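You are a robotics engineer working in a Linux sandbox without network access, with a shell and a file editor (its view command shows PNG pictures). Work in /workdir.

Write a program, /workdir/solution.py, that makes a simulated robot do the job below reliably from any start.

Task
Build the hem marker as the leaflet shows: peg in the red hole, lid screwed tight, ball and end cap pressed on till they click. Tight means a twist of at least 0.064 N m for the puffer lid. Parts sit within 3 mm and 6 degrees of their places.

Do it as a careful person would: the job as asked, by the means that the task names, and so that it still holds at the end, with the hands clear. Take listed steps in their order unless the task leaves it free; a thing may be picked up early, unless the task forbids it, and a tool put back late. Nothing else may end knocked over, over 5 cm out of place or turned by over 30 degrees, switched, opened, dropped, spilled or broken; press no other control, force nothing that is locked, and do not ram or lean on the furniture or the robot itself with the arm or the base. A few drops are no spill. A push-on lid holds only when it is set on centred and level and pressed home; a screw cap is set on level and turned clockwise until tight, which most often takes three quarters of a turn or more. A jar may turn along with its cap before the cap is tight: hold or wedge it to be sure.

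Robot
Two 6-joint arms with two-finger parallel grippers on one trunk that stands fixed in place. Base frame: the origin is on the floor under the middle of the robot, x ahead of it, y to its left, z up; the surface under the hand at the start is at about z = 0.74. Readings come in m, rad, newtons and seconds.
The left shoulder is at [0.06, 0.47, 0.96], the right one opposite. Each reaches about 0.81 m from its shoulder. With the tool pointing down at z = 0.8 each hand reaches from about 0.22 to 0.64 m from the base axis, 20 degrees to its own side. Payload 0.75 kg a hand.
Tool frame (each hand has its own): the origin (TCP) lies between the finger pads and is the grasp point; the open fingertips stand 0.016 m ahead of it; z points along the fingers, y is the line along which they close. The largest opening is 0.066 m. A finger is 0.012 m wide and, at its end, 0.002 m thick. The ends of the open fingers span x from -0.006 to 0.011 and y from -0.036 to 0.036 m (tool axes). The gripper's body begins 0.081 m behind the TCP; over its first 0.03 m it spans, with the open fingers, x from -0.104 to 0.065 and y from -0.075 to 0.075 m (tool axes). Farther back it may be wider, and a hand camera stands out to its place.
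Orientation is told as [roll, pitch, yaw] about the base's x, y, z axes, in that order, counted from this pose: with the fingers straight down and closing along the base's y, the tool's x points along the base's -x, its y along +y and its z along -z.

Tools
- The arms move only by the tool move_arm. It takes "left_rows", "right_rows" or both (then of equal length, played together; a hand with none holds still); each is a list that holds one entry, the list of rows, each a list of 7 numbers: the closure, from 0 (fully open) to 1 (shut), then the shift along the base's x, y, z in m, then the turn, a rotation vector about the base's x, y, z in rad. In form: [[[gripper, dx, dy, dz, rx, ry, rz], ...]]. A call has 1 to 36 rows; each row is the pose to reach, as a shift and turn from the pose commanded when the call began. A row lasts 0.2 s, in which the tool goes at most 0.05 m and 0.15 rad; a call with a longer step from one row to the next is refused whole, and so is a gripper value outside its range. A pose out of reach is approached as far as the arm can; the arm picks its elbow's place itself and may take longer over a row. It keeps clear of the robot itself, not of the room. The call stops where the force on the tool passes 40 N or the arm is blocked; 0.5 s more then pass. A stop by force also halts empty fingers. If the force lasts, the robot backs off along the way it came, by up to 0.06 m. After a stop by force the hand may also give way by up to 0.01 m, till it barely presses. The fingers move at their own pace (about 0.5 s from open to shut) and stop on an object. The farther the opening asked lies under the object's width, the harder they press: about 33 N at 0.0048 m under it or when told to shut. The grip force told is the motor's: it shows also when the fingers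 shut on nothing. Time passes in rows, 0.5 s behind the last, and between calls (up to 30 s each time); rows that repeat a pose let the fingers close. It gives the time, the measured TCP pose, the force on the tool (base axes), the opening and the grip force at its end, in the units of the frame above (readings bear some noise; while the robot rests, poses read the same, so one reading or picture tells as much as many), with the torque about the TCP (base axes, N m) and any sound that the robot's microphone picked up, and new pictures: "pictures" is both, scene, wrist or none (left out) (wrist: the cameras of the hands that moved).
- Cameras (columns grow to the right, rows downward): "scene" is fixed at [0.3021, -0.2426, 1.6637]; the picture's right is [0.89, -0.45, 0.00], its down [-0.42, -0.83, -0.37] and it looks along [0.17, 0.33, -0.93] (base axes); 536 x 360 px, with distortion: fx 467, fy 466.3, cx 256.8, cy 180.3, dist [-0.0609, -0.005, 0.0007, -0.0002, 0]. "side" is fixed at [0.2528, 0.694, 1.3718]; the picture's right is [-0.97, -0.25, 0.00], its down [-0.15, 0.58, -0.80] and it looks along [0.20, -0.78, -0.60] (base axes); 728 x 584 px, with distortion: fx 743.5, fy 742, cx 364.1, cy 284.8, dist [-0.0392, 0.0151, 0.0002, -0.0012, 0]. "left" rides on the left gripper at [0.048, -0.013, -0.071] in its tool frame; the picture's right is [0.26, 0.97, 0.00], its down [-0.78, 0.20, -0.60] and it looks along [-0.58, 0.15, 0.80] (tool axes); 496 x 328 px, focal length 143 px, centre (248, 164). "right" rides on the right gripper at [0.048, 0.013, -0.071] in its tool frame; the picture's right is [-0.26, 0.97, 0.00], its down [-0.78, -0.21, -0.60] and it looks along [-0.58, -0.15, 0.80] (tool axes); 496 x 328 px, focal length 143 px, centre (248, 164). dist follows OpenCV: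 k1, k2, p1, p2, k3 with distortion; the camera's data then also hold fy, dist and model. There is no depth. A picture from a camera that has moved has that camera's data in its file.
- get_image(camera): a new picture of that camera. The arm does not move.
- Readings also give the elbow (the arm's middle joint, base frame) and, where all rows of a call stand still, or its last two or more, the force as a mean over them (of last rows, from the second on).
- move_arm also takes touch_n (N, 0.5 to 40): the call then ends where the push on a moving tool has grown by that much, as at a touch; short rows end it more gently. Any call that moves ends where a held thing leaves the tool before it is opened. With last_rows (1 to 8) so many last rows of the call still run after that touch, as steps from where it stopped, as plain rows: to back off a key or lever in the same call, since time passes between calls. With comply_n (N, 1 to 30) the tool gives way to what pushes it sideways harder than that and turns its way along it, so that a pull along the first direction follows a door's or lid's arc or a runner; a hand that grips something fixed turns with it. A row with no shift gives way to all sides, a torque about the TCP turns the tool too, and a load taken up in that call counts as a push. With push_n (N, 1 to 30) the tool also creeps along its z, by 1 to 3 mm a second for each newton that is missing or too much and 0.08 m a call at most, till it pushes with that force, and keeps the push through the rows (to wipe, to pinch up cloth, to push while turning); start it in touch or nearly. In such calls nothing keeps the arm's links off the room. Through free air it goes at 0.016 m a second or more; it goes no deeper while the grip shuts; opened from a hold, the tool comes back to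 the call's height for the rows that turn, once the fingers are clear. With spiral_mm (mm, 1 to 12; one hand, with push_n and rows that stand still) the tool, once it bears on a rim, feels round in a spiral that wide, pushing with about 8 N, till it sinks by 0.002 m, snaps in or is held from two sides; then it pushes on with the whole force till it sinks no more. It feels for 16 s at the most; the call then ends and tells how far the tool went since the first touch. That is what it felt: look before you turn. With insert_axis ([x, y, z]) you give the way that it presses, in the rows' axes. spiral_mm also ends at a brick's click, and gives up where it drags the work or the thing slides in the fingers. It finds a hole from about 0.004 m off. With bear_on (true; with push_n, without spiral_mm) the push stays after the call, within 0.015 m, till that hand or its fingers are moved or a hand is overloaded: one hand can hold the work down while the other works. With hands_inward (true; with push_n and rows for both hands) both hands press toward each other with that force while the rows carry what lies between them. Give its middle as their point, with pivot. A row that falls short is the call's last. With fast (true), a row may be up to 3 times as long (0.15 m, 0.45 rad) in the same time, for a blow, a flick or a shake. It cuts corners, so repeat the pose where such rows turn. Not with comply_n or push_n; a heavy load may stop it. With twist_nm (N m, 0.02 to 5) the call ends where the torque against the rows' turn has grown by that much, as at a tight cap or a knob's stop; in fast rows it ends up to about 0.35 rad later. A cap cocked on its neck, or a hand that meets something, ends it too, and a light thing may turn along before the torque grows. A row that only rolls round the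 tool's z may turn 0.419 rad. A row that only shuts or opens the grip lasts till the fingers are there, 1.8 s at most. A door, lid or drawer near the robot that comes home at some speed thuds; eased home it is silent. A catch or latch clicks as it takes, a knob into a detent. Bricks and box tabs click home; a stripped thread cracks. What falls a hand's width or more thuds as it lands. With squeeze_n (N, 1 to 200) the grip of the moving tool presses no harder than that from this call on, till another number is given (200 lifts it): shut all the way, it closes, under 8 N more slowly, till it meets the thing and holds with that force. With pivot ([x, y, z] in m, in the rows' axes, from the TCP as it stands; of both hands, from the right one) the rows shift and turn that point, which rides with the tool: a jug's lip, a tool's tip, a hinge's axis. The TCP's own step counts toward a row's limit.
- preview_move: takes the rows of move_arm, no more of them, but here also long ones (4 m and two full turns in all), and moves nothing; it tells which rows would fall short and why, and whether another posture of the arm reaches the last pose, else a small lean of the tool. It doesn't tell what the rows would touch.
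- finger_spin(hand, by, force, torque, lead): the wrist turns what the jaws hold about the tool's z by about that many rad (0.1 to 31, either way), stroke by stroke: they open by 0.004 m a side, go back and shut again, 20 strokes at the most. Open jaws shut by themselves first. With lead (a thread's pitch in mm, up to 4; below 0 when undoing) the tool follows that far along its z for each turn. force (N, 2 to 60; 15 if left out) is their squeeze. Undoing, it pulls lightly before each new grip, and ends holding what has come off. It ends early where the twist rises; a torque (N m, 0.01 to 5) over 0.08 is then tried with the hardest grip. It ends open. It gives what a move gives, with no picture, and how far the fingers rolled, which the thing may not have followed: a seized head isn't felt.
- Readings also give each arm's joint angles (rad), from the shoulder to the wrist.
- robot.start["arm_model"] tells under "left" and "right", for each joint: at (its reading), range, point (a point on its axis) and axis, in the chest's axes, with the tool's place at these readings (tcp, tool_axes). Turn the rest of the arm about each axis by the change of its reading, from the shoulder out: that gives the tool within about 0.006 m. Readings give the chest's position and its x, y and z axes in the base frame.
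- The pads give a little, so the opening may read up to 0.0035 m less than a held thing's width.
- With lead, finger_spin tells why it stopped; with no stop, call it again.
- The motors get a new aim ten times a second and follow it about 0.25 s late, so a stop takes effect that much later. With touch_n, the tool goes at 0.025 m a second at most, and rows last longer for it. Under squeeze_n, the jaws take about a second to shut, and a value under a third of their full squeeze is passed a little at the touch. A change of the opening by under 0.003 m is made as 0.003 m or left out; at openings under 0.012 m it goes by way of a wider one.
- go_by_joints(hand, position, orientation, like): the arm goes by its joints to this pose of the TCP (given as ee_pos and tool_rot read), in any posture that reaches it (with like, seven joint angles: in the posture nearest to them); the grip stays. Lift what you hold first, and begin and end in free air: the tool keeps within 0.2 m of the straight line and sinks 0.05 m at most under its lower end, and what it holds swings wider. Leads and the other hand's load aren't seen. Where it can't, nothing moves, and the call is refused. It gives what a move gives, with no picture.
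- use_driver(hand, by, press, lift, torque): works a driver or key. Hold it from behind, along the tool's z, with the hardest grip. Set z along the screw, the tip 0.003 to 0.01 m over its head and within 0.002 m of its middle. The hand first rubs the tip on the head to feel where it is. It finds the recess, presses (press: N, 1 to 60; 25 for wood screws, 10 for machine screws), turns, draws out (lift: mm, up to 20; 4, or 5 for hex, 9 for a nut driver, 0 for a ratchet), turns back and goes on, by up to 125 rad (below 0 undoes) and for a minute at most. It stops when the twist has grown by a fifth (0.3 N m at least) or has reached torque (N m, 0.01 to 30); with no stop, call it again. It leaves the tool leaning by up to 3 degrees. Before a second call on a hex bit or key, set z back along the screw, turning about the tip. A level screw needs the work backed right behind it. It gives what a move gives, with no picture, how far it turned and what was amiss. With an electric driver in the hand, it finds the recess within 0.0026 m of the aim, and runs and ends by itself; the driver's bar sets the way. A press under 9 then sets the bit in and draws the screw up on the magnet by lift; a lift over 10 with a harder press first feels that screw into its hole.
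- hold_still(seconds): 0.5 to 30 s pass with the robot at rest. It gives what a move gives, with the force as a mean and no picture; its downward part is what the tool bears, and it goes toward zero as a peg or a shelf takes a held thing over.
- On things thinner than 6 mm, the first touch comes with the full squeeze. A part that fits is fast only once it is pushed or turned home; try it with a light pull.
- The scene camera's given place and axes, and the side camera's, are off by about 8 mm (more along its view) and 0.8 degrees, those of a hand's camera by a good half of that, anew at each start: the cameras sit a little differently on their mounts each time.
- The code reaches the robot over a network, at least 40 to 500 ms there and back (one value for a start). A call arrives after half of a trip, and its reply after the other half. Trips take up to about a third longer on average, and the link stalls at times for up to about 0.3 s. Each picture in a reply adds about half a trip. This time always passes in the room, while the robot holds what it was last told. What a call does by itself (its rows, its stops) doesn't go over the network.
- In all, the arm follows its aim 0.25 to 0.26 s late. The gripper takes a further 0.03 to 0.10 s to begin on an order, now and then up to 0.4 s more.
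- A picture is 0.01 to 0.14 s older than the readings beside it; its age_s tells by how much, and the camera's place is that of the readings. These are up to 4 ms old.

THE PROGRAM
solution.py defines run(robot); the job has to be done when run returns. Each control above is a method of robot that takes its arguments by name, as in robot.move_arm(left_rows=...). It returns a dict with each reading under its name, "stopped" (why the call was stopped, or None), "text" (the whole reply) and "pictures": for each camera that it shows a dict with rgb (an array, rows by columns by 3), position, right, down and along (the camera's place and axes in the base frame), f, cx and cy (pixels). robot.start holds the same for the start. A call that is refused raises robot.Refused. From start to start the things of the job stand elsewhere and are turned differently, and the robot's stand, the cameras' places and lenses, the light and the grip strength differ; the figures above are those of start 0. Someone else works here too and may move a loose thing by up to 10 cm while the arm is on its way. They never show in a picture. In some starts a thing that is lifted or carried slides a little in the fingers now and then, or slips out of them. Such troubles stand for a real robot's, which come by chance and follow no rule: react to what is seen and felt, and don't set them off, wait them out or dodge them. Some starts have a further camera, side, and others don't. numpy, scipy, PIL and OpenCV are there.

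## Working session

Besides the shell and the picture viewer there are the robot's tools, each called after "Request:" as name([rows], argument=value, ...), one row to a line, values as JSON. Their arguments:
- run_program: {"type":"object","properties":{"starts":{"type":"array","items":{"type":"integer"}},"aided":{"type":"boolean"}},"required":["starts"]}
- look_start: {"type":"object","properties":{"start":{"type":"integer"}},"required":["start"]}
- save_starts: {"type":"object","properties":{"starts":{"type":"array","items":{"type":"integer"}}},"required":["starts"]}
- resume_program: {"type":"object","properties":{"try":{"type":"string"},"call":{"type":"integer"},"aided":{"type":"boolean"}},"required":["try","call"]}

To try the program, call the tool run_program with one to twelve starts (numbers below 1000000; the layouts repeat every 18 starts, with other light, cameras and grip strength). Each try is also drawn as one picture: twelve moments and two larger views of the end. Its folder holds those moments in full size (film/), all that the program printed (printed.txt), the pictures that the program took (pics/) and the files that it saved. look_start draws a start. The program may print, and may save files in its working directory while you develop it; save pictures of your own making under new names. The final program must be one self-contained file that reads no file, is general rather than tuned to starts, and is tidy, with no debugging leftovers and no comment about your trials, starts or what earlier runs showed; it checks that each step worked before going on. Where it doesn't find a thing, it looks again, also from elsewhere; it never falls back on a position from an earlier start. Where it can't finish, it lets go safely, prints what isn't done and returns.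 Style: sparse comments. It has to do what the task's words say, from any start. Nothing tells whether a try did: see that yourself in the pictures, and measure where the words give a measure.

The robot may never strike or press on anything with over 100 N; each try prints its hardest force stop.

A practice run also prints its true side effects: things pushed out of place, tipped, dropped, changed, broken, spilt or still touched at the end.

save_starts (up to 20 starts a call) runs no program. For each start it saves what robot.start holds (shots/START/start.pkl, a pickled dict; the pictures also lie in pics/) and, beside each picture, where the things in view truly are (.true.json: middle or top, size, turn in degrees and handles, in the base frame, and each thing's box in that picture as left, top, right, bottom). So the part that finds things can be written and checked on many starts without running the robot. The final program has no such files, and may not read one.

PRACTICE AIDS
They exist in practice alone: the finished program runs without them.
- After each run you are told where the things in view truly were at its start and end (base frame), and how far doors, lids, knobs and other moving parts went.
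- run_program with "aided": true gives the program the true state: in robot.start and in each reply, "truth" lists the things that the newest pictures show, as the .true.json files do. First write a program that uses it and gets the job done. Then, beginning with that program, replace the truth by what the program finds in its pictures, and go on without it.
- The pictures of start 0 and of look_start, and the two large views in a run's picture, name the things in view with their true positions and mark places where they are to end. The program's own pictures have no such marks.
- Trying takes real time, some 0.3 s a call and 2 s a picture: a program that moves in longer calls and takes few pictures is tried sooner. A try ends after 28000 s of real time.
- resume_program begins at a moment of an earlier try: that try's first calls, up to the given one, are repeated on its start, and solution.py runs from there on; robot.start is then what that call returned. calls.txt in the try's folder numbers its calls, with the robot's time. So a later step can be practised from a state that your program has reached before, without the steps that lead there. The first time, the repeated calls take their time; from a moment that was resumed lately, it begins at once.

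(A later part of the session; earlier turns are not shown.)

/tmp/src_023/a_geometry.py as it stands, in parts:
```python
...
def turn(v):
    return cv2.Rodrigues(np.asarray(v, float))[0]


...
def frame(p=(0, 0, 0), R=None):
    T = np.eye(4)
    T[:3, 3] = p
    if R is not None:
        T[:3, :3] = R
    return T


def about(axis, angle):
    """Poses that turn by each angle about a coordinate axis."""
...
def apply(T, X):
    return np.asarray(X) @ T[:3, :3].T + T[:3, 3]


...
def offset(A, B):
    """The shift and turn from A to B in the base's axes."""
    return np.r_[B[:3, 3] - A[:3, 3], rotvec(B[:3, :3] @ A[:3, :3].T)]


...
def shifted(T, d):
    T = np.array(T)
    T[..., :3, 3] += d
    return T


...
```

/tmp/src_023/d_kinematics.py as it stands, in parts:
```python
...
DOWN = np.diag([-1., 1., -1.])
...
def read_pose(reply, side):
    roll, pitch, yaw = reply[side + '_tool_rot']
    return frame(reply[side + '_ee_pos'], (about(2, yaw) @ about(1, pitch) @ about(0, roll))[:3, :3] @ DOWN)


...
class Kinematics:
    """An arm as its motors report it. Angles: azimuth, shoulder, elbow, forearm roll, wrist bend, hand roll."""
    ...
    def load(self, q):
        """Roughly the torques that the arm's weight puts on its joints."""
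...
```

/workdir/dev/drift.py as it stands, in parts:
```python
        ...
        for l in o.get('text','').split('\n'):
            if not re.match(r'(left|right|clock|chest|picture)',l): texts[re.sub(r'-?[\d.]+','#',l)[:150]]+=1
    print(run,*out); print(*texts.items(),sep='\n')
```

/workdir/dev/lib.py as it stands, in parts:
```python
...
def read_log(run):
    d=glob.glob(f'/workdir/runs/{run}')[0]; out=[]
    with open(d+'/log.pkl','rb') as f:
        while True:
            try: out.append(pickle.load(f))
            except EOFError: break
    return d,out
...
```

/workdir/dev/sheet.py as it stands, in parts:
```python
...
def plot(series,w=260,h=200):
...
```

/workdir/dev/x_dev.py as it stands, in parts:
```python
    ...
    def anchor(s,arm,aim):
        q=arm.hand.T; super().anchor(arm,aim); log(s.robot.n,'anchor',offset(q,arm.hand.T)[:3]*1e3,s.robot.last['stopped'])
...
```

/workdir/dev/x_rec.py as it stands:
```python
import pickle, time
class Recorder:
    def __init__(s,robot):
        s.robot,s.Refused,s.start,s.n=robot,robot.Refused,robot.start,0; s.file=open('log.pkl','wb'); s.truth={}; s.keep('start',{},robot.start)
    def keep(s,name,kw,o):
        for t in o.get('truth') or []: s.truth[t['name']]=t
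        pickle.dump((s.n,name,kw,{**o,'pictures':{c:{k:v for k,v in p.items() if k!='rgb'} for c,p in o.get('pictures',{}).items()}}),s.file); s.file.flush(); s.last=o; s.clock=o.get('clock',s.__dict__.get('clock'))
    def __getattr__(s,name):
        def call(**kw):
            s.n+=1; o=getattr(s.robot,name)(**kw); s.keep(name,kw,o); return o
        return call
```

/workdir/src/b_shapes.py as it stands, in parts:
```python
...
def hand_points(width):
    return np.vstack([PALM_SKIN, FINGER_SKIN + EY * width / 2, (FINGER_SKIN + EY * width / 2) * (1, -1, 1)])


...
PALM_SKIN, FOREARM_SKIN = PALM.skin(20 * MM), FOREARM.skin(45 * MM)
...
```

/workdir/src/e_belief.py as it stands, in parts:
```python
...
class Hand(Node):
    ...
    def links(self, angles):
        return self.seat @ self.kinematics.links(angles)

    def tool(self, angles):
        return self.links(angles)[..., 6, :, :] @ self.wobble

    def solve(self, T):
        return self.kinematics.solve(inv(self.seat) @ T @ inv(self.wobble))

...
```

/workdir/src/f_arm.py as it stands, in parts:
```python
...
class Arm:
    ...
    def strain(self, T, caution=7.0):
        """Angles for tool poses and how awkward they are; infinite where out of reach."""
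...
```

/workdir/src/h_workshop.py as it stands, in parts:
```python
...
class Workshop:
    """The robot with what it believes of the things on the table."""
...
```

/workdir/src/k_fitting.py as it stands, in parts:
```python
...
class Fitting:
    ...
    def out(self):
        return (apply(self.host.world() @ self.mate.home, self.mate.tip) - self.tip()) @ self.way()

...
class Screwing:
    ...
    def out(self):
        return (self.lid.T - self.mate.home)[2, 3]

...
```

View /workdir/v/a.png

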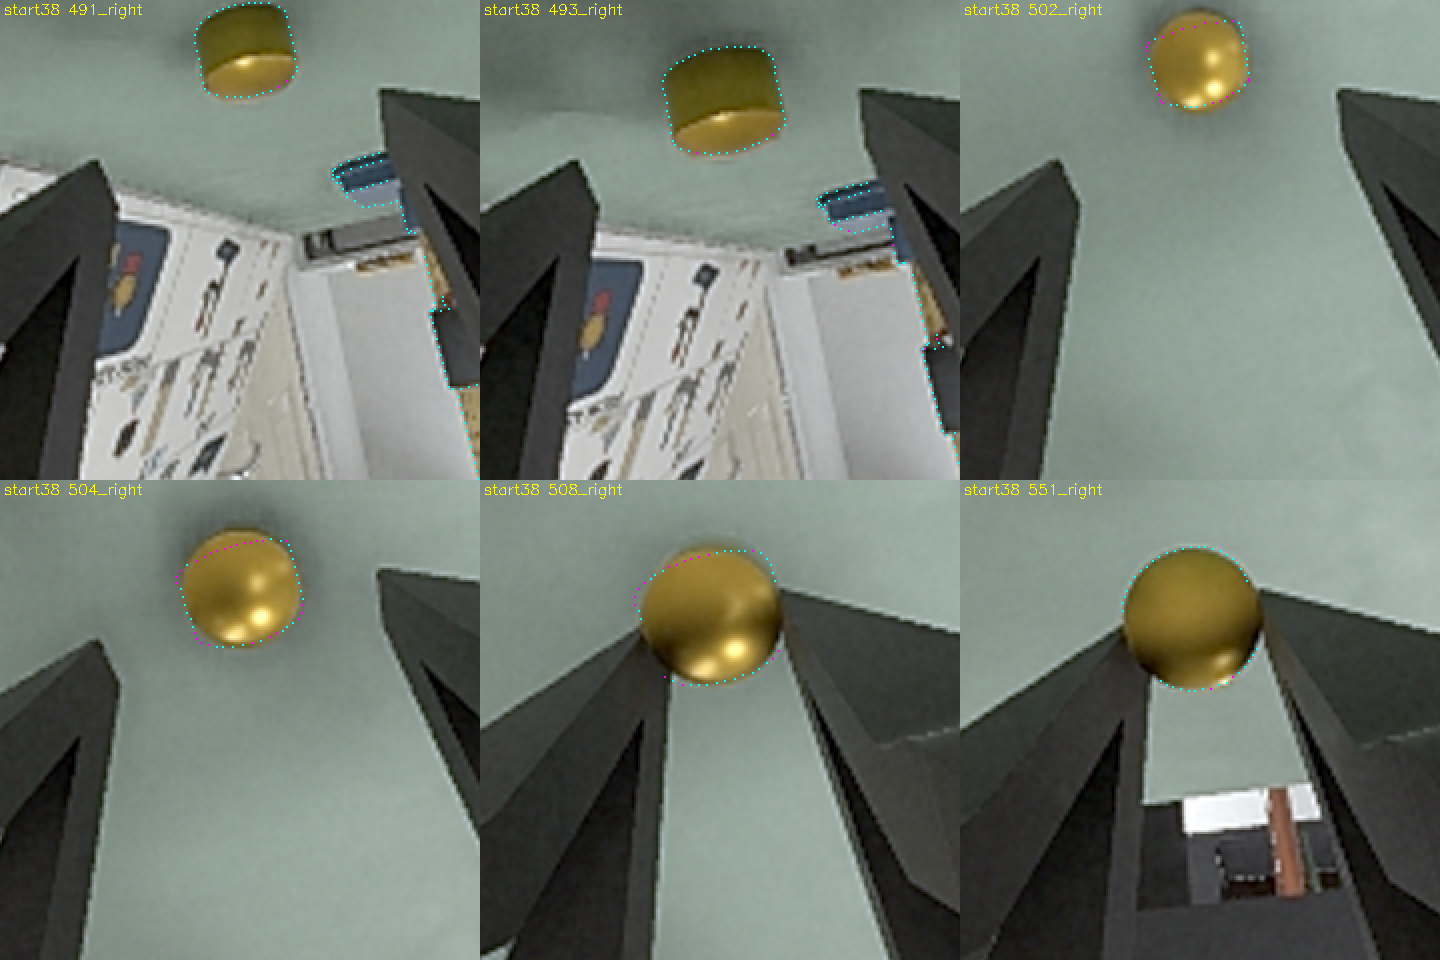

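```bash
cd /workdir/dev && cat rp.py | head -40; cat > /tmp/b.py <<'E'
import sys; sys.path.insert(0,'/workdir/dev')
from rp import *
d,L=read_log('024_start40'); start=L[0][3]; K=Kinematics(start,'left')
np.set_printoptions(precision=3,suppress=True)
cmd={}
for n,m,kw,o in L:
    if m=='go_by_joints': cmd[kw['hand']]=read_pose({'x_tool_rot':kw['orientation'],'x_ee_pos':kw['position']},'x')
    if m=='move_arm':
        s='left' if 'left_rows' in kw else 'right'; R=np.array(kw[s+'_rows'][0]); T=cmd[s]
        if n in (119,321):
            print(n,len(R))
            for k,r in enumerate(R):
                P=frame(T[:3,3]+r[1:4],turn(r[4:])@T[:3,:3]); q=K.solve(P)[0]; l=K.links(q)
                if k%2==0 or k+1 in (7,25): print(k+1,q,'elbow',l[2,:3,3],'wrist',l[4,:3,3],'tcp',P[:3,3])
        r=R[-1]; cmd[s]=frame(T[:3,3]+r[1:4],turn(r[4:])@T[:3,:3])
        if o['stopped']: cmd[s]=read_pose(o,s)
E
python3 /tmp/b.py
```

```text
"""offline replay of a logged run with the present code"""
import sys,os,glob,pickle,types,time,numpy as np,cv2
sys.path.insert(0,'/workdir/dev')
from lib import read_log
from sheet import sheet
import truth as TR
os.makedirs('/tmp/rp%d'%os.getpid(),exist_ok=True); os.chdir('/tmp/rp%d'%os.getpid())
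M=types.ModuleType('<run_path>'); sys.modules['<run_path>']=M
for f in sorted(glob.glob('/workdir/src/*.py'))+['/workdir/dev/x_rec.py','/workdir/dev/x_dev.py']: exec(compile(open(f).read(),f,'exec'),M.__dict__)
_k=M.make_kinds(); import copy; M.make_kinds=lambda:{n:copy.copy(k) for n,k in _k.items()}; M.MOST=99; M._LOG[0]=sys.stdout
globals().update({k:v for k,v in M.__dict__.items() if not k.startswith('__')})
class End(Exception): pass
class Tape:
    class Refused(Exception): pass
    def __init__(s,run,n=0):
        s.dir,s.log=read_log(run); s.truth={}; s.files={}; s.w=None
        todo={c:sorted(glob.glob(f'{s.dir}/pics/*_{c}.png'),key=lambda f:int(os.path.basename(f).split('_')[0])) for c in('scene','side','left','right')}
        for k,m,kw,o in s.log:
            for c in o['pictures']: s.files[k,c]=todo[c].pop(0) if todo[c] else None
        s.k=0; s.start=s.next()
        while s.k<len(s.log) and s.log[s.k][0]<=n: s.next(False)
    def next(s,pics=True):
        if s.k>=len(s.log): raise End
        n,m,kw,o=s.log[s.k]; s.k+=1; s.n=n; s.clock=o.get('clock',s.__dict__.get('clock'))
        for t in o.get('truth') or []: s.truth[t['name']]=t
        s.last={**o,'pictures':{c:{**p,'rgb':cv2.imread(s.files[n,c])[...,::-1]} for c,p in o['pictures'].items() if pics}}
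        if 'left_ee_pos' in o and m!='get_image': s.moved=s.last
        return s.last
    def peek(s):
        if s.k>=len(s.log): raise End
        return s.log[s.k]
    def move_arm(s,**kw): return s.moved if s.peek()[1]=='get_image' else s.next()
    go_by_joints=hold_still=move_arm
    def get_image(s,camera):
        while s.peek()[1]!='get_image' or s.peek()[2]['camera']!=camera:
            m=s.peek()[1]; r=s.next(False)
            if m!='get_image':
                for a in s.w.arms: a.note(r,False,True)
        return s.next()
def shop(run,n=0,cls=None):
119 9
1 [-1.192 -0.613  1.418  0.97   0.963  0.984] elbow [0.153 0.238 1.136] wrist [0.23  0.044 0.92 ] tcp [0.36  0.083 0.773]
3 [-1.204 -0.629  1.422  0.958  0.977  0.99 ] elbow [0.149 0.239 1.14 ] wrist [0.224 0.043 0.926] tcp [0.354 0.082 0.779]
5 [-1.228 -0.66   1.429  0.934  1.005  1.001] elbow [0.141 0.242 1.148] wrist [0.213 0.039 0.939] tcp [0.344 0.078 0.792]
7 [-1.249 -0.685  1.432  0.914  1.03   1.01 ] elbow [0.135 0.245 1.153] wrist [0.205 0.036 0.949] tcp [0.335 0.075 0.803]
9 [-1.252 -0.689  1.432  0.911  1.034  1.012] elbow [0.134 0.246 1.154] wrist [0.203 0.036 0.951] tcp [0.333 0.075 0.805]
321 28
1 [-0.871 -1.032  1.178  0.576  1.134  1.28 ] elbow [0.161 0.35  1.223] wrist [0.352 0.123 1.179] tcp [0.467 0.139 1.016]
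3 [-0.95  -0.962  1.118  0.624  1.103  1.375] elbow [0.162 0.328 1.211] wrist [0.334 0.087 1.164] tcp [0.457 0.093 1.007]
5 [-1.025 -0.895  1.061  0.669  1.074  1.465] elbow [0.159 0.306 1.199] wrist [0.313 0.053 1.149] tcp [0.443 0.049 0.998]
7 [-1.096 -0.832  1.007  0.711  1.047  1.549] elbow [0.154 0.287 1.186] wrist [0.289 0.024 1.134] tcp [0.424 0.008 0.988]
9 [-1.16  -0.775  0.958  0.749  1.021  1.626] elbow [0.147 0.27  1.174] wrist [ 0.265 -0.001  1.119] tcp [ 0.403 -0.028  0.978]
11 [-1.217 -0.724  0.914  0.783  0.999  1.694] elbow [0.139 0.255 1.163] wrist [ 0.241 -0.021  1.106] tcp [ 0.382 -0.059  0.968]
13 [-1.266 -0.68   0.877  0.813  0.98   1.753] elbow [0.131 0.243 1.152] wrist [ 0.22  -0.038  1.094] tcp [ 0.361 -0.084  0.96 ]
15 [-1.306 -0.644  0.846  0.837  0.964  1.801] elbow [0.124 0.234 1.144] wrist [ 0.201 -0.05   1.084] tcp [ 0.342 -0.104  0.953]
17 [-1.336 -0.618  0.823  0.854  0.952  1.837] elbow [0.118 0.227 1.137] wrist [ 0.186 -0.058  1.076] tcp [ 0.327 -0.119  0.948]
19 [-1.355 -0.601  0.809  0.866  0.945  1.859] elbow [0.114 0.224 1.133] wrist [ 0.177 -0.063  1.071] tcp [ 0.317 -0.127  0.944]
21 [-1.361 -0.595  0.804  0.869  0.942  1.867] elbow [0.113 0.222 1.131] wrist [ 0.174 -0.065  1.069] tcp [ 0.314 -0.13   0.943]
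23 [-1.361 -0.55   0.834  0.91   0.906  1.778] elbow [0.114 0.215 1.12 ] wrist [ 0.174 -0.067  1.036] tcp [ 0.315 -0.13   0.908]
25 [-1.361 -0.467  0.86   0.983  0.84   1.665] elbow [0.117 0.203 1.098] wrist [ 0.175 -0.068  0.983] tcp [ 0.315 -0.132  0.855]
27 [-1.361 -0.423  0.874  1.022  0.804  1.605] elbow [0.118 0.197 1.086] wrist [ 0.174 -0.067  0.955] tcp [ 0.313 -0.131  0.827]
```

View /workdir/runs/024_start40/film.png

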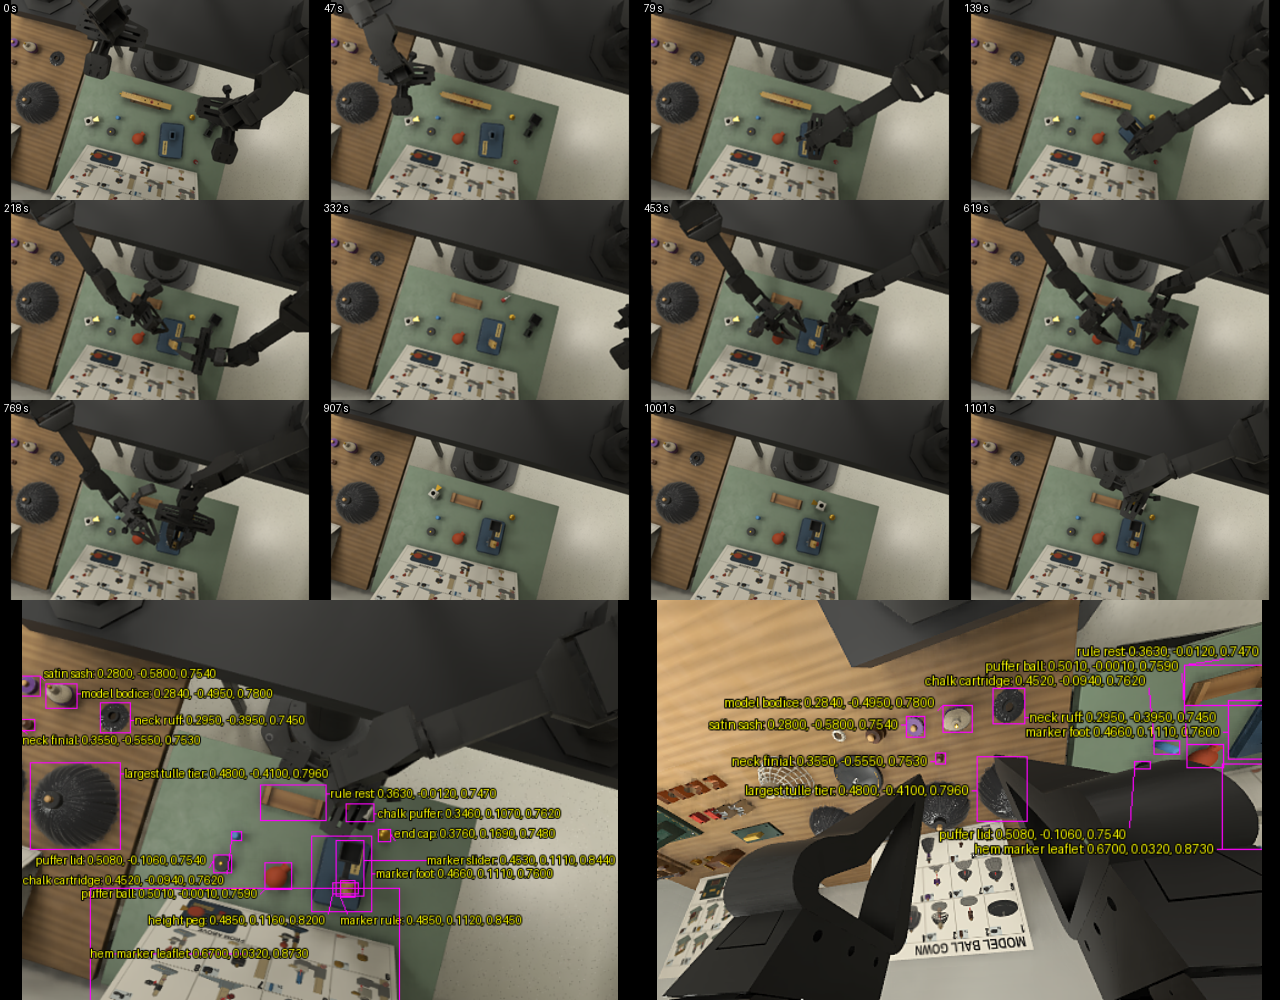

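```bash
cd /workdir && cat > dev/x_prev.py <<'E'
def run(robot):
    import pickle
    w=Workshop(robot); rng=np.random.default_rng(1); out=[]
    for arm in w.arms: w.anchor(arm, arm.kinematics.solve(arm.home)[0])
    for arm in w.arms:
        n=0
        while n<260:
            wrist=np.array([rng.uniform(0.08,0.3),rng.uniform(-0.3,0.3),rng.uniform(0.8,1.15)])
            R=about(2,rng.uniform(-2,2))@about(1,-rng.uniform(0,1.6))@frame(R=DOWN)@about(2,rng.uniform(-3,3))
            T=shifted(R,wrist+R[:3,2]*arm.kinematics.hand)
            q,c=arm.strain(T)
            if not c<3 or T[2,3]<0.76 or T[0,3]<0.25: continue
            n+=1
            path=np.linspace(arm.aim,q,9)[1:]
            Ts=np.r_[arm.kinematics.tool(arm.aim)[None],arm.kinematics.tool(path)]
            rows=[[0.0,*offset(Ts[0],P).tolist()] for P in Ts[1:]]
            try: t=robot.preview_move(**{arm.side+'_rows':[rows]})['text']
            except robot.Refused as e: t='REFUSED '+str(e)
            out.append((arm.side,path,t))
    pickle.dump(out,open('prev.pkl','wb'))
    for o in out[:6]: print(o[2][:300])
E
cat dev/build.py; python3 dev/build.py all dev/x_prev.py
```

```text
import glob,sys,os
mods=sys.argv[1] if len(sys.argv)>1 else None
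src=''.join(open(f).read() for f in sorted(glob.glob('/workdir/src/*.py')) if not mods or mods=='all' or os.path.basename(f)[0] in mods)
for extra in sys.argv[2:]: src+='\n\n'+open(extra).read()
open('/workdir/solution.py','w').write(src); print(src.count('\n'),'lines')
2281 lines
```

Request:
run_program(starts=[40], aided=true)

```text
start 40: the program ran to its end; ended at 95 s after 522 calls; force stops 0; side effects: none; picture: runs/025_start40/film.png
truly, at the start (base frame, m): marker foot middle [0.48, 0.117, 0.76], turned 10.0 degrees; marker rule middle [0.363, -0.016, 0.76], turned -180.0 degrees; height peg middle [0.531, 0.224, 0.761], turned 34.0 degrees; marker slider middle [0.387, 0.247, 0.761], turned 163.0 degrees; chalk puffer middle [0.487, -0.183, 0.762], turned 120.0 degrees; chalk cartridge middle [0.452, -0.094, 0.762], turned 157.0 degrees; puffer lid middle [0.508, -0.106, 0.754], turned 177.0 degrees; puffer ball middle [0.501, -0.001, 0.759], turned 59.0 degrees; end cap middle [0.376, 0.169, 0.748], turned 27.0 degrees; rule rest middle [0.363, -0.012, 0.747], turned -90.0 degrees; hem marker leaflet middle [0.67, 0.032, 0.873], turned -89.0 degrees; neck ruff middle [0.295, -0.395, 0.745], turned 90.0 degrees
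truly, at the end (base frame, m): marker foot middle [0.48, 0.117, 0.76], turned 10.0 degrees; marker rule middle [0.363, -0.016, 0.76], turned -180.0 degrees; height peg middle [0.531, 0.224, 0.761], turned 34.0 degrees; marker slider middle [0.387, 0.247, 0.761], turned 163.0 degrees; chalk puffer middle [0.487, -0.183, 0.762], turned 120.0 degrees; chalk cartridge middle [0.452, -0.094, 0.762], turned 157.0 degrees; puffer lid middle [0.508, -0.106, 0.754], turned 177.0 degrees; puffer ball middle [0.501, -0.001, 0.759], turned 59.0 degrees; end cap middle [0.376, 0.169, 0.748], turned 27.0 degrees; model bodice middle [0.284, -0.495, 0.78], turned -90.0 degrees; satin sash middle [0.28, -0.58, 0.754], turned 90.0 degrees; neck finial middle [0.355, -0.555, 0.753], turned 90.0 degrees; neck ruff middle [0.295, -0.395, 0.745], turned 90.0 degrees; largest tulle tier middle [0.48, -0.41, 0.796], turned 90.0 degrees; large tulle tier middle [0.49, -0.595, 0.786], turned 90.0 degrees; model form foot middle [0.35, -0.755, 0.756], turned -90.0 degrees
left hand would fall short: row 7, 8 (row 7: joint 6 at its end (1 is at the shoulder); short by 0.009 m and 0.663 rad; another posture of the arm reaches the last pose)
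every row is in reach
every row is in reach
every row is in reach
every row is in reach
left hand would fall short: row 7, 8 (row 7: the arm would meet the robot's body; short by 0.009 m and 0.087 rad; no clear posture reaches the last pose from here; it does with the tool turned by [-0.401, 0.314, 0.105] rad about the base axes)
```

```bash
cd /workdir/dev && cat > /tmp/b.py <<'E'
import sys; sys.path.insert(0,'/workdir/dev')
from rp import *
import re,collections
d,L=read_log('024_start40'); start=L[0][3]; K={s:Kinematics(start,s) for s in('left','right')}
np.set_printoptions(precision=3,suppress=True)
out=pickle.load(open('/workdir/runs/025_start40/prev.pkl','rb'))
print(collections.Counter(re.sub(r'-?[\d.]+','#',t.split('(')[1].split(';')[0]) if '(' in t else t for s,p,t in out))
ok,bad=[],[]
for s,p,t in out:
    m=re.search(r'\(row (\d+): ([^;]*)',t)
    if not m: ok+=[(s,q) for q in p[-3:]]
    elif 'body' in m[2]: k=int(m[1])-1; bad.append((s,p[k])); ok+=[(s,q) for q in p[max(k-2,0):k]]
import matplotlib; matplotlib.use('Agg'); import matplotlib.pyplot as plt
f,ax=plt.subplots(2,2,figsize=(14,11))
for pts,c in ((ok,'g'),(bad,'r')):
    W=np.array([K[s].links(q)[4,:3,3] for s,q in pts])
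    ax[0,0].plot(np.hypot(W[:,0],W[:,1]),W[:,2],c+'.'); lo=W[:,2]<1.0
    ax[0,1].plot(W[lo,1],W[lo,0],c+'.'); ax[1,1].plot(W[~lo,1],W[~lo,0],c+'.'); ax[1,0].plot(W[:,0],W[:,2],c+'.')
for a in ax.ravel(): a.grid()
plt.savefig('/workdir/v/a.png',dpi=75)
pickle.dump((ok,bad),open('/tmp/okbad.pkl','wb'))
E
python3 /tmp/b.py
```

```text
Counter({'every row is in reach': 343, 'row #: joint # at its end ': 131, "row #: the arm would meet the robot's body": 21, "row #: the arm can't take that pose from this posture": 14, 'row #: the arm is stretched': 11})Traceback (most recent call last):
  File "/tmp/b.py", line 13, in <module>
    import matplotlib; matplotlib.use('Agg'); import matplotlib.pyplot as plt
    ^^^^^^^^^^^^^^^^^
ModuleNotFoundError: No module named 'matplotlib'
```

View /workdir/v/a.png

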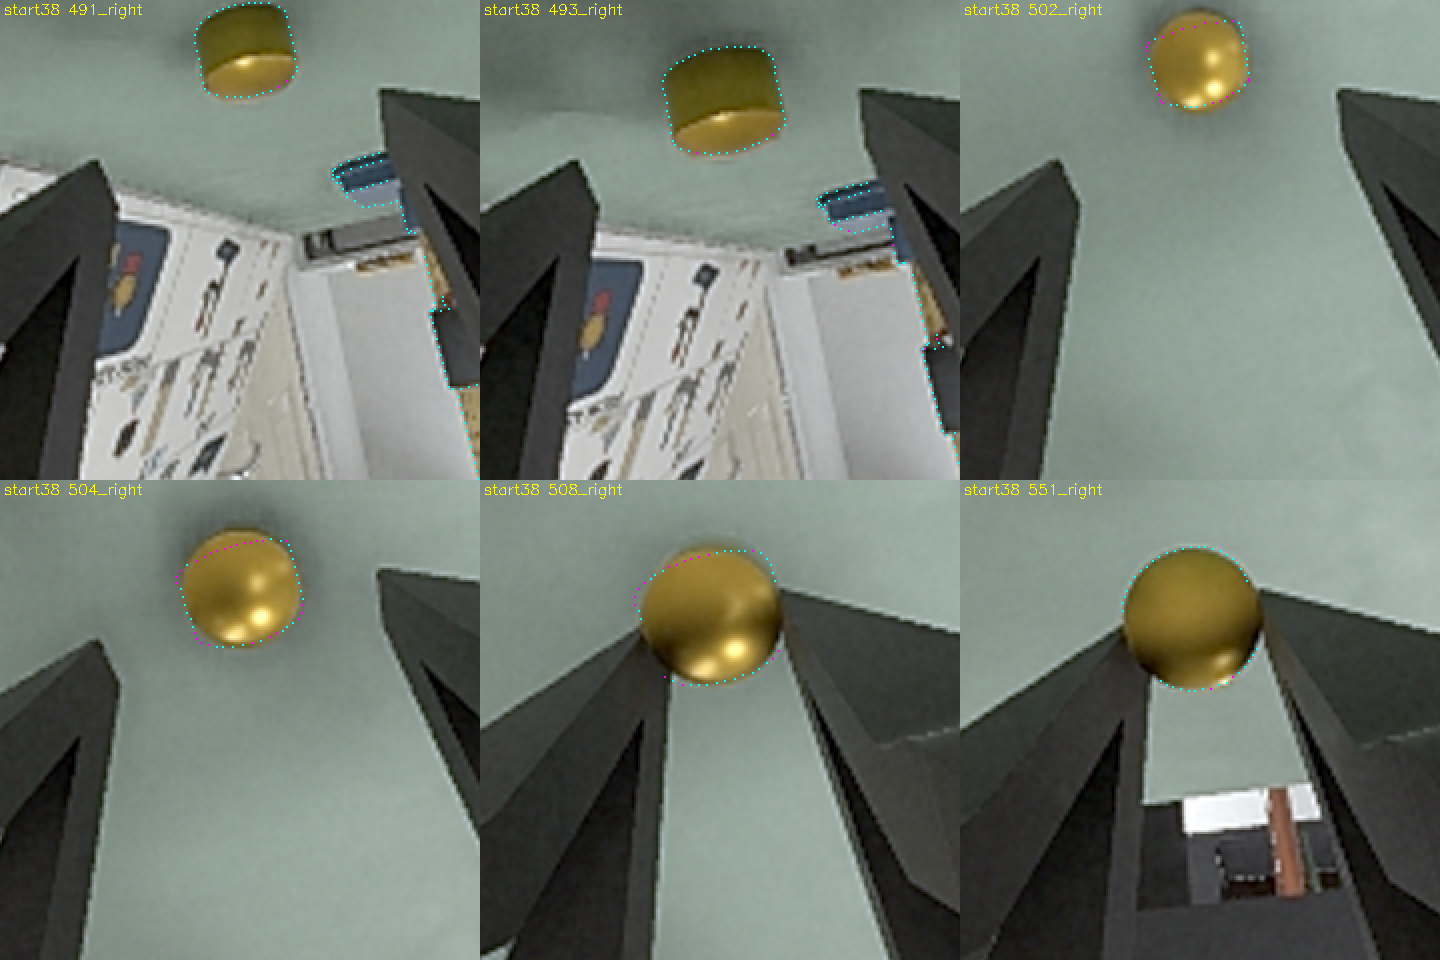

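```bash
cd /workdir/dev && python3 - <<'E'
import sys; sys.path.insert(0,'/workdir/dev')
from rp import *
import re,collections
d,L=read_log('024_start40'); start=L[0][3]; K={s:Kinematics(start,s) for s in('left','right')}
np.set_printoptions(precision=3,suppress=True)
out=pickle.load(open('/workdir/runs/025_start40/prev.pkl','rb'))
ok,bad=[],[]
print(K['left'].limits,K['right'].limits)
c=0
for s,p,t in out:
    m=re.search(r'\(row (\d+): ([^;]*)',t)
    if not m: ok+=[(s,q) for q in p[-3:]]
    elif 'body' in m[2]: k=int(m[1])-1; bad.append((s,p[k],t)); ok+=[(s,q) for q in p[max(k-2,0):k]]
    elif c<14: c+=1; print(s,p[int(m[1])-1],t[25:130])
for s,q,t in bad:
    l=K[s].links(q); print(s,'elbow',l[2,:3,3],'wrist',l[4,:3,3],'r %.3f'%np.hypot(*l[4,:2,3]),'tcp',l[6,:3,3],re.search('short by [\d.]+',t)[0])
W=np.array([K[s].links(q)[4,:3,3] for s,q in ok]); r=np.hypot(W[:,0],W[:,1])
for z in np.arange(0.8,1.2,0.04):
    m=(W[:,2]>z)&(W[:,2]<z+0.04)
    if m.any(): print('%.2f'%z,m.sum(),W[m][np.argsort(r[m])[:4]].round(3).tolist())
pickle.dump((ok,bad),open('/tmp/okbad.pkl','wb'))
E
```

```text
[[-3.055 -3.19  -0.161 -3.054 -1.833 -3.055]
 [ 3.054 -0.153  2.911  3.055  2.198  3.053]] [[-3.054 -3.19  -0.161 -3.055 -1.833 -3.053]
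 [ 3.054 -0.153  2.911  3.054  2.199  3.055]]
left [-0.835 -1.01   1.69   0.032  0.667  2.388] t: row 7, 8 (row 7: joint 6 at its end (1 is at the shoulder); short by 0.009 m and 0.663 rad; another po
left [-1.152 -0.922  1.752  1.009  0.267  1.335] t: row 8 (row 8: joint 6 at its end (1 is at the shoulder); short by 0.012 m and 0.593 rad; another postu
left [-0.993 -0.662  1.357  1.316  1.436  1.899] t: row 6, 7, 8 (row 6: joint 6 at its end (1 is at the shoulder); short by 0.026 m and 1.449 rad; no clea
left [-0.733 -1.192  1.763  2.094  0.714  1.46 ] t: row 6, 7, 8 (row 6: the arm can't take that pose from this posture; short by 0.016 m and 0.716 rad; an
left [-1.185 -0.37   0.993  2.571  0.645  0.084] t: row 8 (row 8: joint 2 at its end (1 is at the shoulder); short by 0.153 m and 5.044 rad; another postu
left [-1.01  -1.278  2.004  1.365  1.358  1.839] t: row 7, 8 (row 7: joint 6 at its end (1 is at the shoulder); short by 0.014 m and 1.152 rad; another po
left [-1.27  -0.767  1.797  1.25   1.289  1.487] t: row 8 (row 8: joint 6 at its end (1 is at the shoulder); short by 0.021 m and 1.641 rad; no clear post
left [-0.829 -1.199  2.122  1.456  1.392  1.425] t: row 6, 7, 8 (row 6: the arm can't take that pose from this posture; short by 0.018 m and 1.606 rad; an
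left [-0.803 -1.458  1.93   0.935  0.963  1.838] t: row 8 (row 8: joint 6 at its end (1 is at the shoulder); short by 0.008 m and 0.96 rad; another postur
left [-1.052 -1.399  1.865 -2.157  0.35  -2.364] t: row 8 (row 8: joint 4 at its end (1 is at the shoulder); short by 0.002 m and 0.332 rad; another postu
left [-0.882 -0.89   1.995  1.344  1.453  1.511] t: row 8 (row 8: joint 6 at its end (1 is at the shoulder); short by 0.016 m and 1.763 rad; another postu
left [-1.094 -0.769  0.937  0.151  1.52   2.343] t: row 8 (row 8: joint 6 at its end (1 is at the shoulder); short by 0.013 m and 0.873 rad; another postu
left [-0.849 -1.158  2.143  1.377  0.873  1.878] t: row 6, 7, 8 (row 6: joint 6 at its end (1 is at the shoulder); short by 0.014 m and 1.012 rad; another
left [-0.991 -0.922  1.671  1.028  1.349  1.88 ] t: row 6, 7, 8 (row 6: joint 6 at its end (1 is at the shoulder); short by 0.019 m and 1.379 rad; another
left elbow [0.158 0.317 1.206] wrist [0.24  0.188 0.947] r 0.305 tcp [0.283 0.32  0.804] short by 0.009
left elbow [0.101 0.186 1.067] wrist [ 0.128 -0.002  0.834] r 0.128 tcp [0.318 0.008 0.774] short by 0.065
left elbow [0.086 0.213 1.124] wrist [ 0.109 -0.01   0.925] r 0.110 tcp [0.271 0.019 0.812] short by 0.023
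left elbow [0.137 0.206 1.093] wrist [0.18  0.061 0.834] r 0.190 tcp [ 0.31  -0.091  0.826] short by 0.039
left elbow [0.108 0.208 1.11 ] wrist [ 0.151 -0.023  0.923] r 0.152 tcp [0.253 0.137 0.86 ] short by 0.044
left elbow [0.096 0.215 1.125] wrist [0.126 0.006 0.912] r 0.126 tcp [0.267 0.082 0.792] short by 0.025
left elbow [0.122 0.189 1.065] wrist [ 0.174 -0.047  0.887] r 0.180 tcp [0.273 0.071 0.761] short by 0.026
left elbow [0.12  0.212 1.114] wrist [ 0.173 -0.019  0.93 ] r 0.174 tcp [ 0.268 -0.065  0.76 ] short by 0.011
left elbow [0.159 0.213 1.093] wrist [0.185 0.146 0.802] r 0.236 tcp [0.355 0.245 0.769] short by 0.03
left elbow [0.139 0.237 1.141] wrist [0.14  0.235 0.841] r 0.273 tcp [0.337 0.224 0.811] short by 0.049
left elbow [0.072 0.171 1.025] wrist [ 0.082 -0.078  0.858] r 0.113 tcp [ 0.281 -0.076  0.846] short by 0.039
right elbow [ 0.152 -0.203  1.079] wrist [ 0.214 -0.021  0.849] r 0.215 tcp [0.256 0.166 0.792] short by 0.018
right elbow [ 0.116 -0.207  1.106] wrist [ 0.149 -0.054  0.85 ] r 0.158 tcp [0.282 0.07  0.767] short by 0.079
right elbow [ 0.109 -0.236  1.151] wrist [ 0.149 -0.044  0.924] r 0.155 tcp [ 0.29  -0.122  0.806] short by 0.012
right elbow [ 0.174 -0.26   1.15 ] wrist [ 0.187 -0.235  0.851] r 0.301 tcp [ 0.342 -0.138  0.771] short by 0.008
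right elbow [ 0.123 -0.304  1.209] wrist [ 0.145 -0.244  0.916] r 0.284 tcp [ 0.284 -0.304  0.785] short by 0.021
right elbow [ 0.174 -0.261  1.152] wrist [ 0.222 -0.173  0.869] r 0.281 tcp [0.277 0.014 0.823] short by 0.016
right elbow [ 0.097 -0.207  1.111] wrist [ 0.123 -0.028  0.872] r 0.126 tcp [ 0.29  -0.129  0.832] short by 0.022
right elbow [ 0.115 -0.25   1.166] wrist [ 0.127 -0.203  0.869] r 0.240 tcp [ 0.288 -0.275  0.776] short by 0.037
right elbow [ 0.171 -0.286  1.177] wrist [ 0.236 -0.179  0.905] r 0.296 tcp [ 0.265 -0.319  0.765] short by 0.033
right elbow [ 0.103 -0.248  1.166] wrist [ 0.139 -0.059  0.935] r 0.151 tcp [ 0.253 -0.038  0.773] short by 0.031
0.80 4 [[0.232, 0.109, 0.809], [0.237, -0.1, 0.838], [0.249, -0.158, 0.812], [0.3, 0.037, 0.838]]
0.84 17 [[0.19, -0.067, 0.867], [0.209, 0.026, 0.868], [0.208, -0.079, 0.864], [0.223, 0.011, 0.878]]
0.88 39 [[0.105, 0.036, 0.892], [0.186, -0.022, 0.917], [0.195, 0.075, 0.906], [0.215, 0.021, 0.906]]
0.92 77 [[0.101, 0.084, 0.932], [0.146, -0.019, 0.954], [0.17, 0.012, 0.932], [0.156, 0.081, 0.944]]
0.96 118 [[0.118, -0.012, 0.974], [0.11, -0.045, 0.987], [0.11, 0.052, 0.971], [0.136, -0.011, 0.989]]
1.00 165 [[0.109, 0.015, 1.005], [0.118, 0.037, 1.012], [0.118, -0.057, 1.024], [0.142, 0.014, 1.026]]
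1.04 191 [[0.093, 0.043, 1.072], [0.124, -0.057, 1.067], [0.138, -0.031, 1.064], [0.146, -0.074, 1.063]]
1.08 206 [[0.085, 0.069, 1.094], [0.115, -0.021, 1.119], [0.108, 0.058, 1.095], [0.139, 0.007, 1.108]]
1.12 195 [[0.092, -0.005, 1.124], [0.116, -0.091, 1.128], [0.158, 0.023, 1.122], [0.138, 0.105, 1.147]]
1.16 59 [[0.196, 0.141, 1.164], [0.245, -0.102, 1.174], [0.267, -0.041, 1.166], [0.26, 0.086, 1.169]]<stdin>:16: SyntaxWarning: invalid escape sequence '\d'
```

```bash
cd /workdir/dev && python3 - <<'E'
import sys; sys.path.insert(0,'/workdir/dev')
from rp import *
import re,collections
d,L=read_log('024_start40'); start=L[0][3]; K={s:Kinematics(start,s) for s in('left','right')}
np.set_printoptions(precision=3,suppress=True)
ok,bad=pickle.load(open('/tmp/okbad.pkl','rb'))
bad=[b[:2] for b in bad]+[('left',np.array([-1.249,-0.685,1.432,0.914,1.03,1.01])),('left',np.array([-1.361,-0.467,0.86,0.983,0.84,1.665]))]
ok+=[('left',np.array([-1.228,-0.66,1.429,0.934,1.005,1.001])),('left',np.array([-1.361,-0.55,0.834,0.91,0.906,1.778]))]
def pts(s,q):
    l=K[s].links(q); return np.vstack([apply(l[6],hand_points(0.06)),apply(l[2],FOREARM_SKIN)])
PO=np.array([pts(*o) for o in ok]); PB=np.array([pts(*o) for o in bad])
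def dist(P,X,Z):
    a,b=P[...,0]-X,P[...,2]-Z
    return (np.hypot(np.maximum(a,0),np.maximum(b,0))+np.minimum(np.maximum(a,b),0)).min(1)
res=[]
for X in np.arange(0.08,0.24,0.01):
    for Z in np.arange(0.78,0.96,0.01):
        db=dist(PB,X,Z); do=dist(PO,X,Z); t=db.max(); res.append(((do<t).sum(),X,Z,t))
for r in sorted(res)[:8]: print(np.array(r))
for X,Z in ((0.17,0.88),sorted(res)[0][1:3]):
    print(X,Z,dist(PB,X,Z),np.sort(dist(PO,X,Z))[:40])
for P in PB[-2:]:
    k=np.argsort(np.hypot(np.maximum(P[:,0]-0.15,0),np.maximum(P[:,2]-0.85,0)))[:3]; print(P[k],k,len(PALM_SKIN))
E
```

```text
[7.   0.13 0.81 0.05]
[7.    0.14  0.82  0.037]
[7.   0.15 0.82 0.03]
[7.    0.16  0.83  0.018]
[8.    0.11  0.8   0.071]
[8.    0.12  0.8   0.064]
[8.    0.12  0.81  0.058]
[8.    0.14  0.81  0.044]
0.17 0.88 [-0.012 -0.079 -0.026 -0.037 -0.035 -0.023 -0.048 -0.004 -0.033 -0.061 -0.062 -0.011 -0.059 -0.009 -0.029 -0.014 -0.03  -0.046 -0.041 -0.026 -0.025  0.007 -0.008] [-0.028 -0.025 -0.024 -0.02  -0.018 -0.016 -0.013 -0.011 -0.01  -0.01  -0.009 -0.009 -0.009 -0.009 -0.008 -0.006 -0.006 -0.005 -0.002 -0.002 -0.     0.     0.001  0.001  0.002  0.003  0.003  0.004
  0.004  0.004  0.005  0.005  0.005  0.005  0.006  0.007  0.007  0.008  0.008  0.009]
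0.12999999999999998 0.81 [ 0.046 -0.013  0.026  0.011  0.005  0.024 -0.008  0.037  0.011  0.001  0.008  0.029 -0.007  0.037  0.021  0.03   0.037  0.024  0.012  0.015  0.015  0.048  0.05 ] [0.031 0.036 0.042 0.043 0.046 0.047 0.048 0.051 0.051 0.052 0.054 0.055 0.056 0.056 0.057 0.058 0.06  0.061 0.061 0.061 0.062 0.063 0.064 0.064 0.065 0.066 0.067 0.067 0.068 0.069 0.069 0.07  0.07
 0.07  0.07  0.071 0.071 0.071 0.071 0.071]
[[0.177 0.052 0.817]
 [0.179 0.047 0.817]
 [0.181 0.052 0.825]] [0 1 4] 194
[[ 0.162 -0.086  0.848]
 [ 0.165 -0.085  0.857]
 [ 0.168 -0.086  0.854]] [ 3 13 14] 194
```

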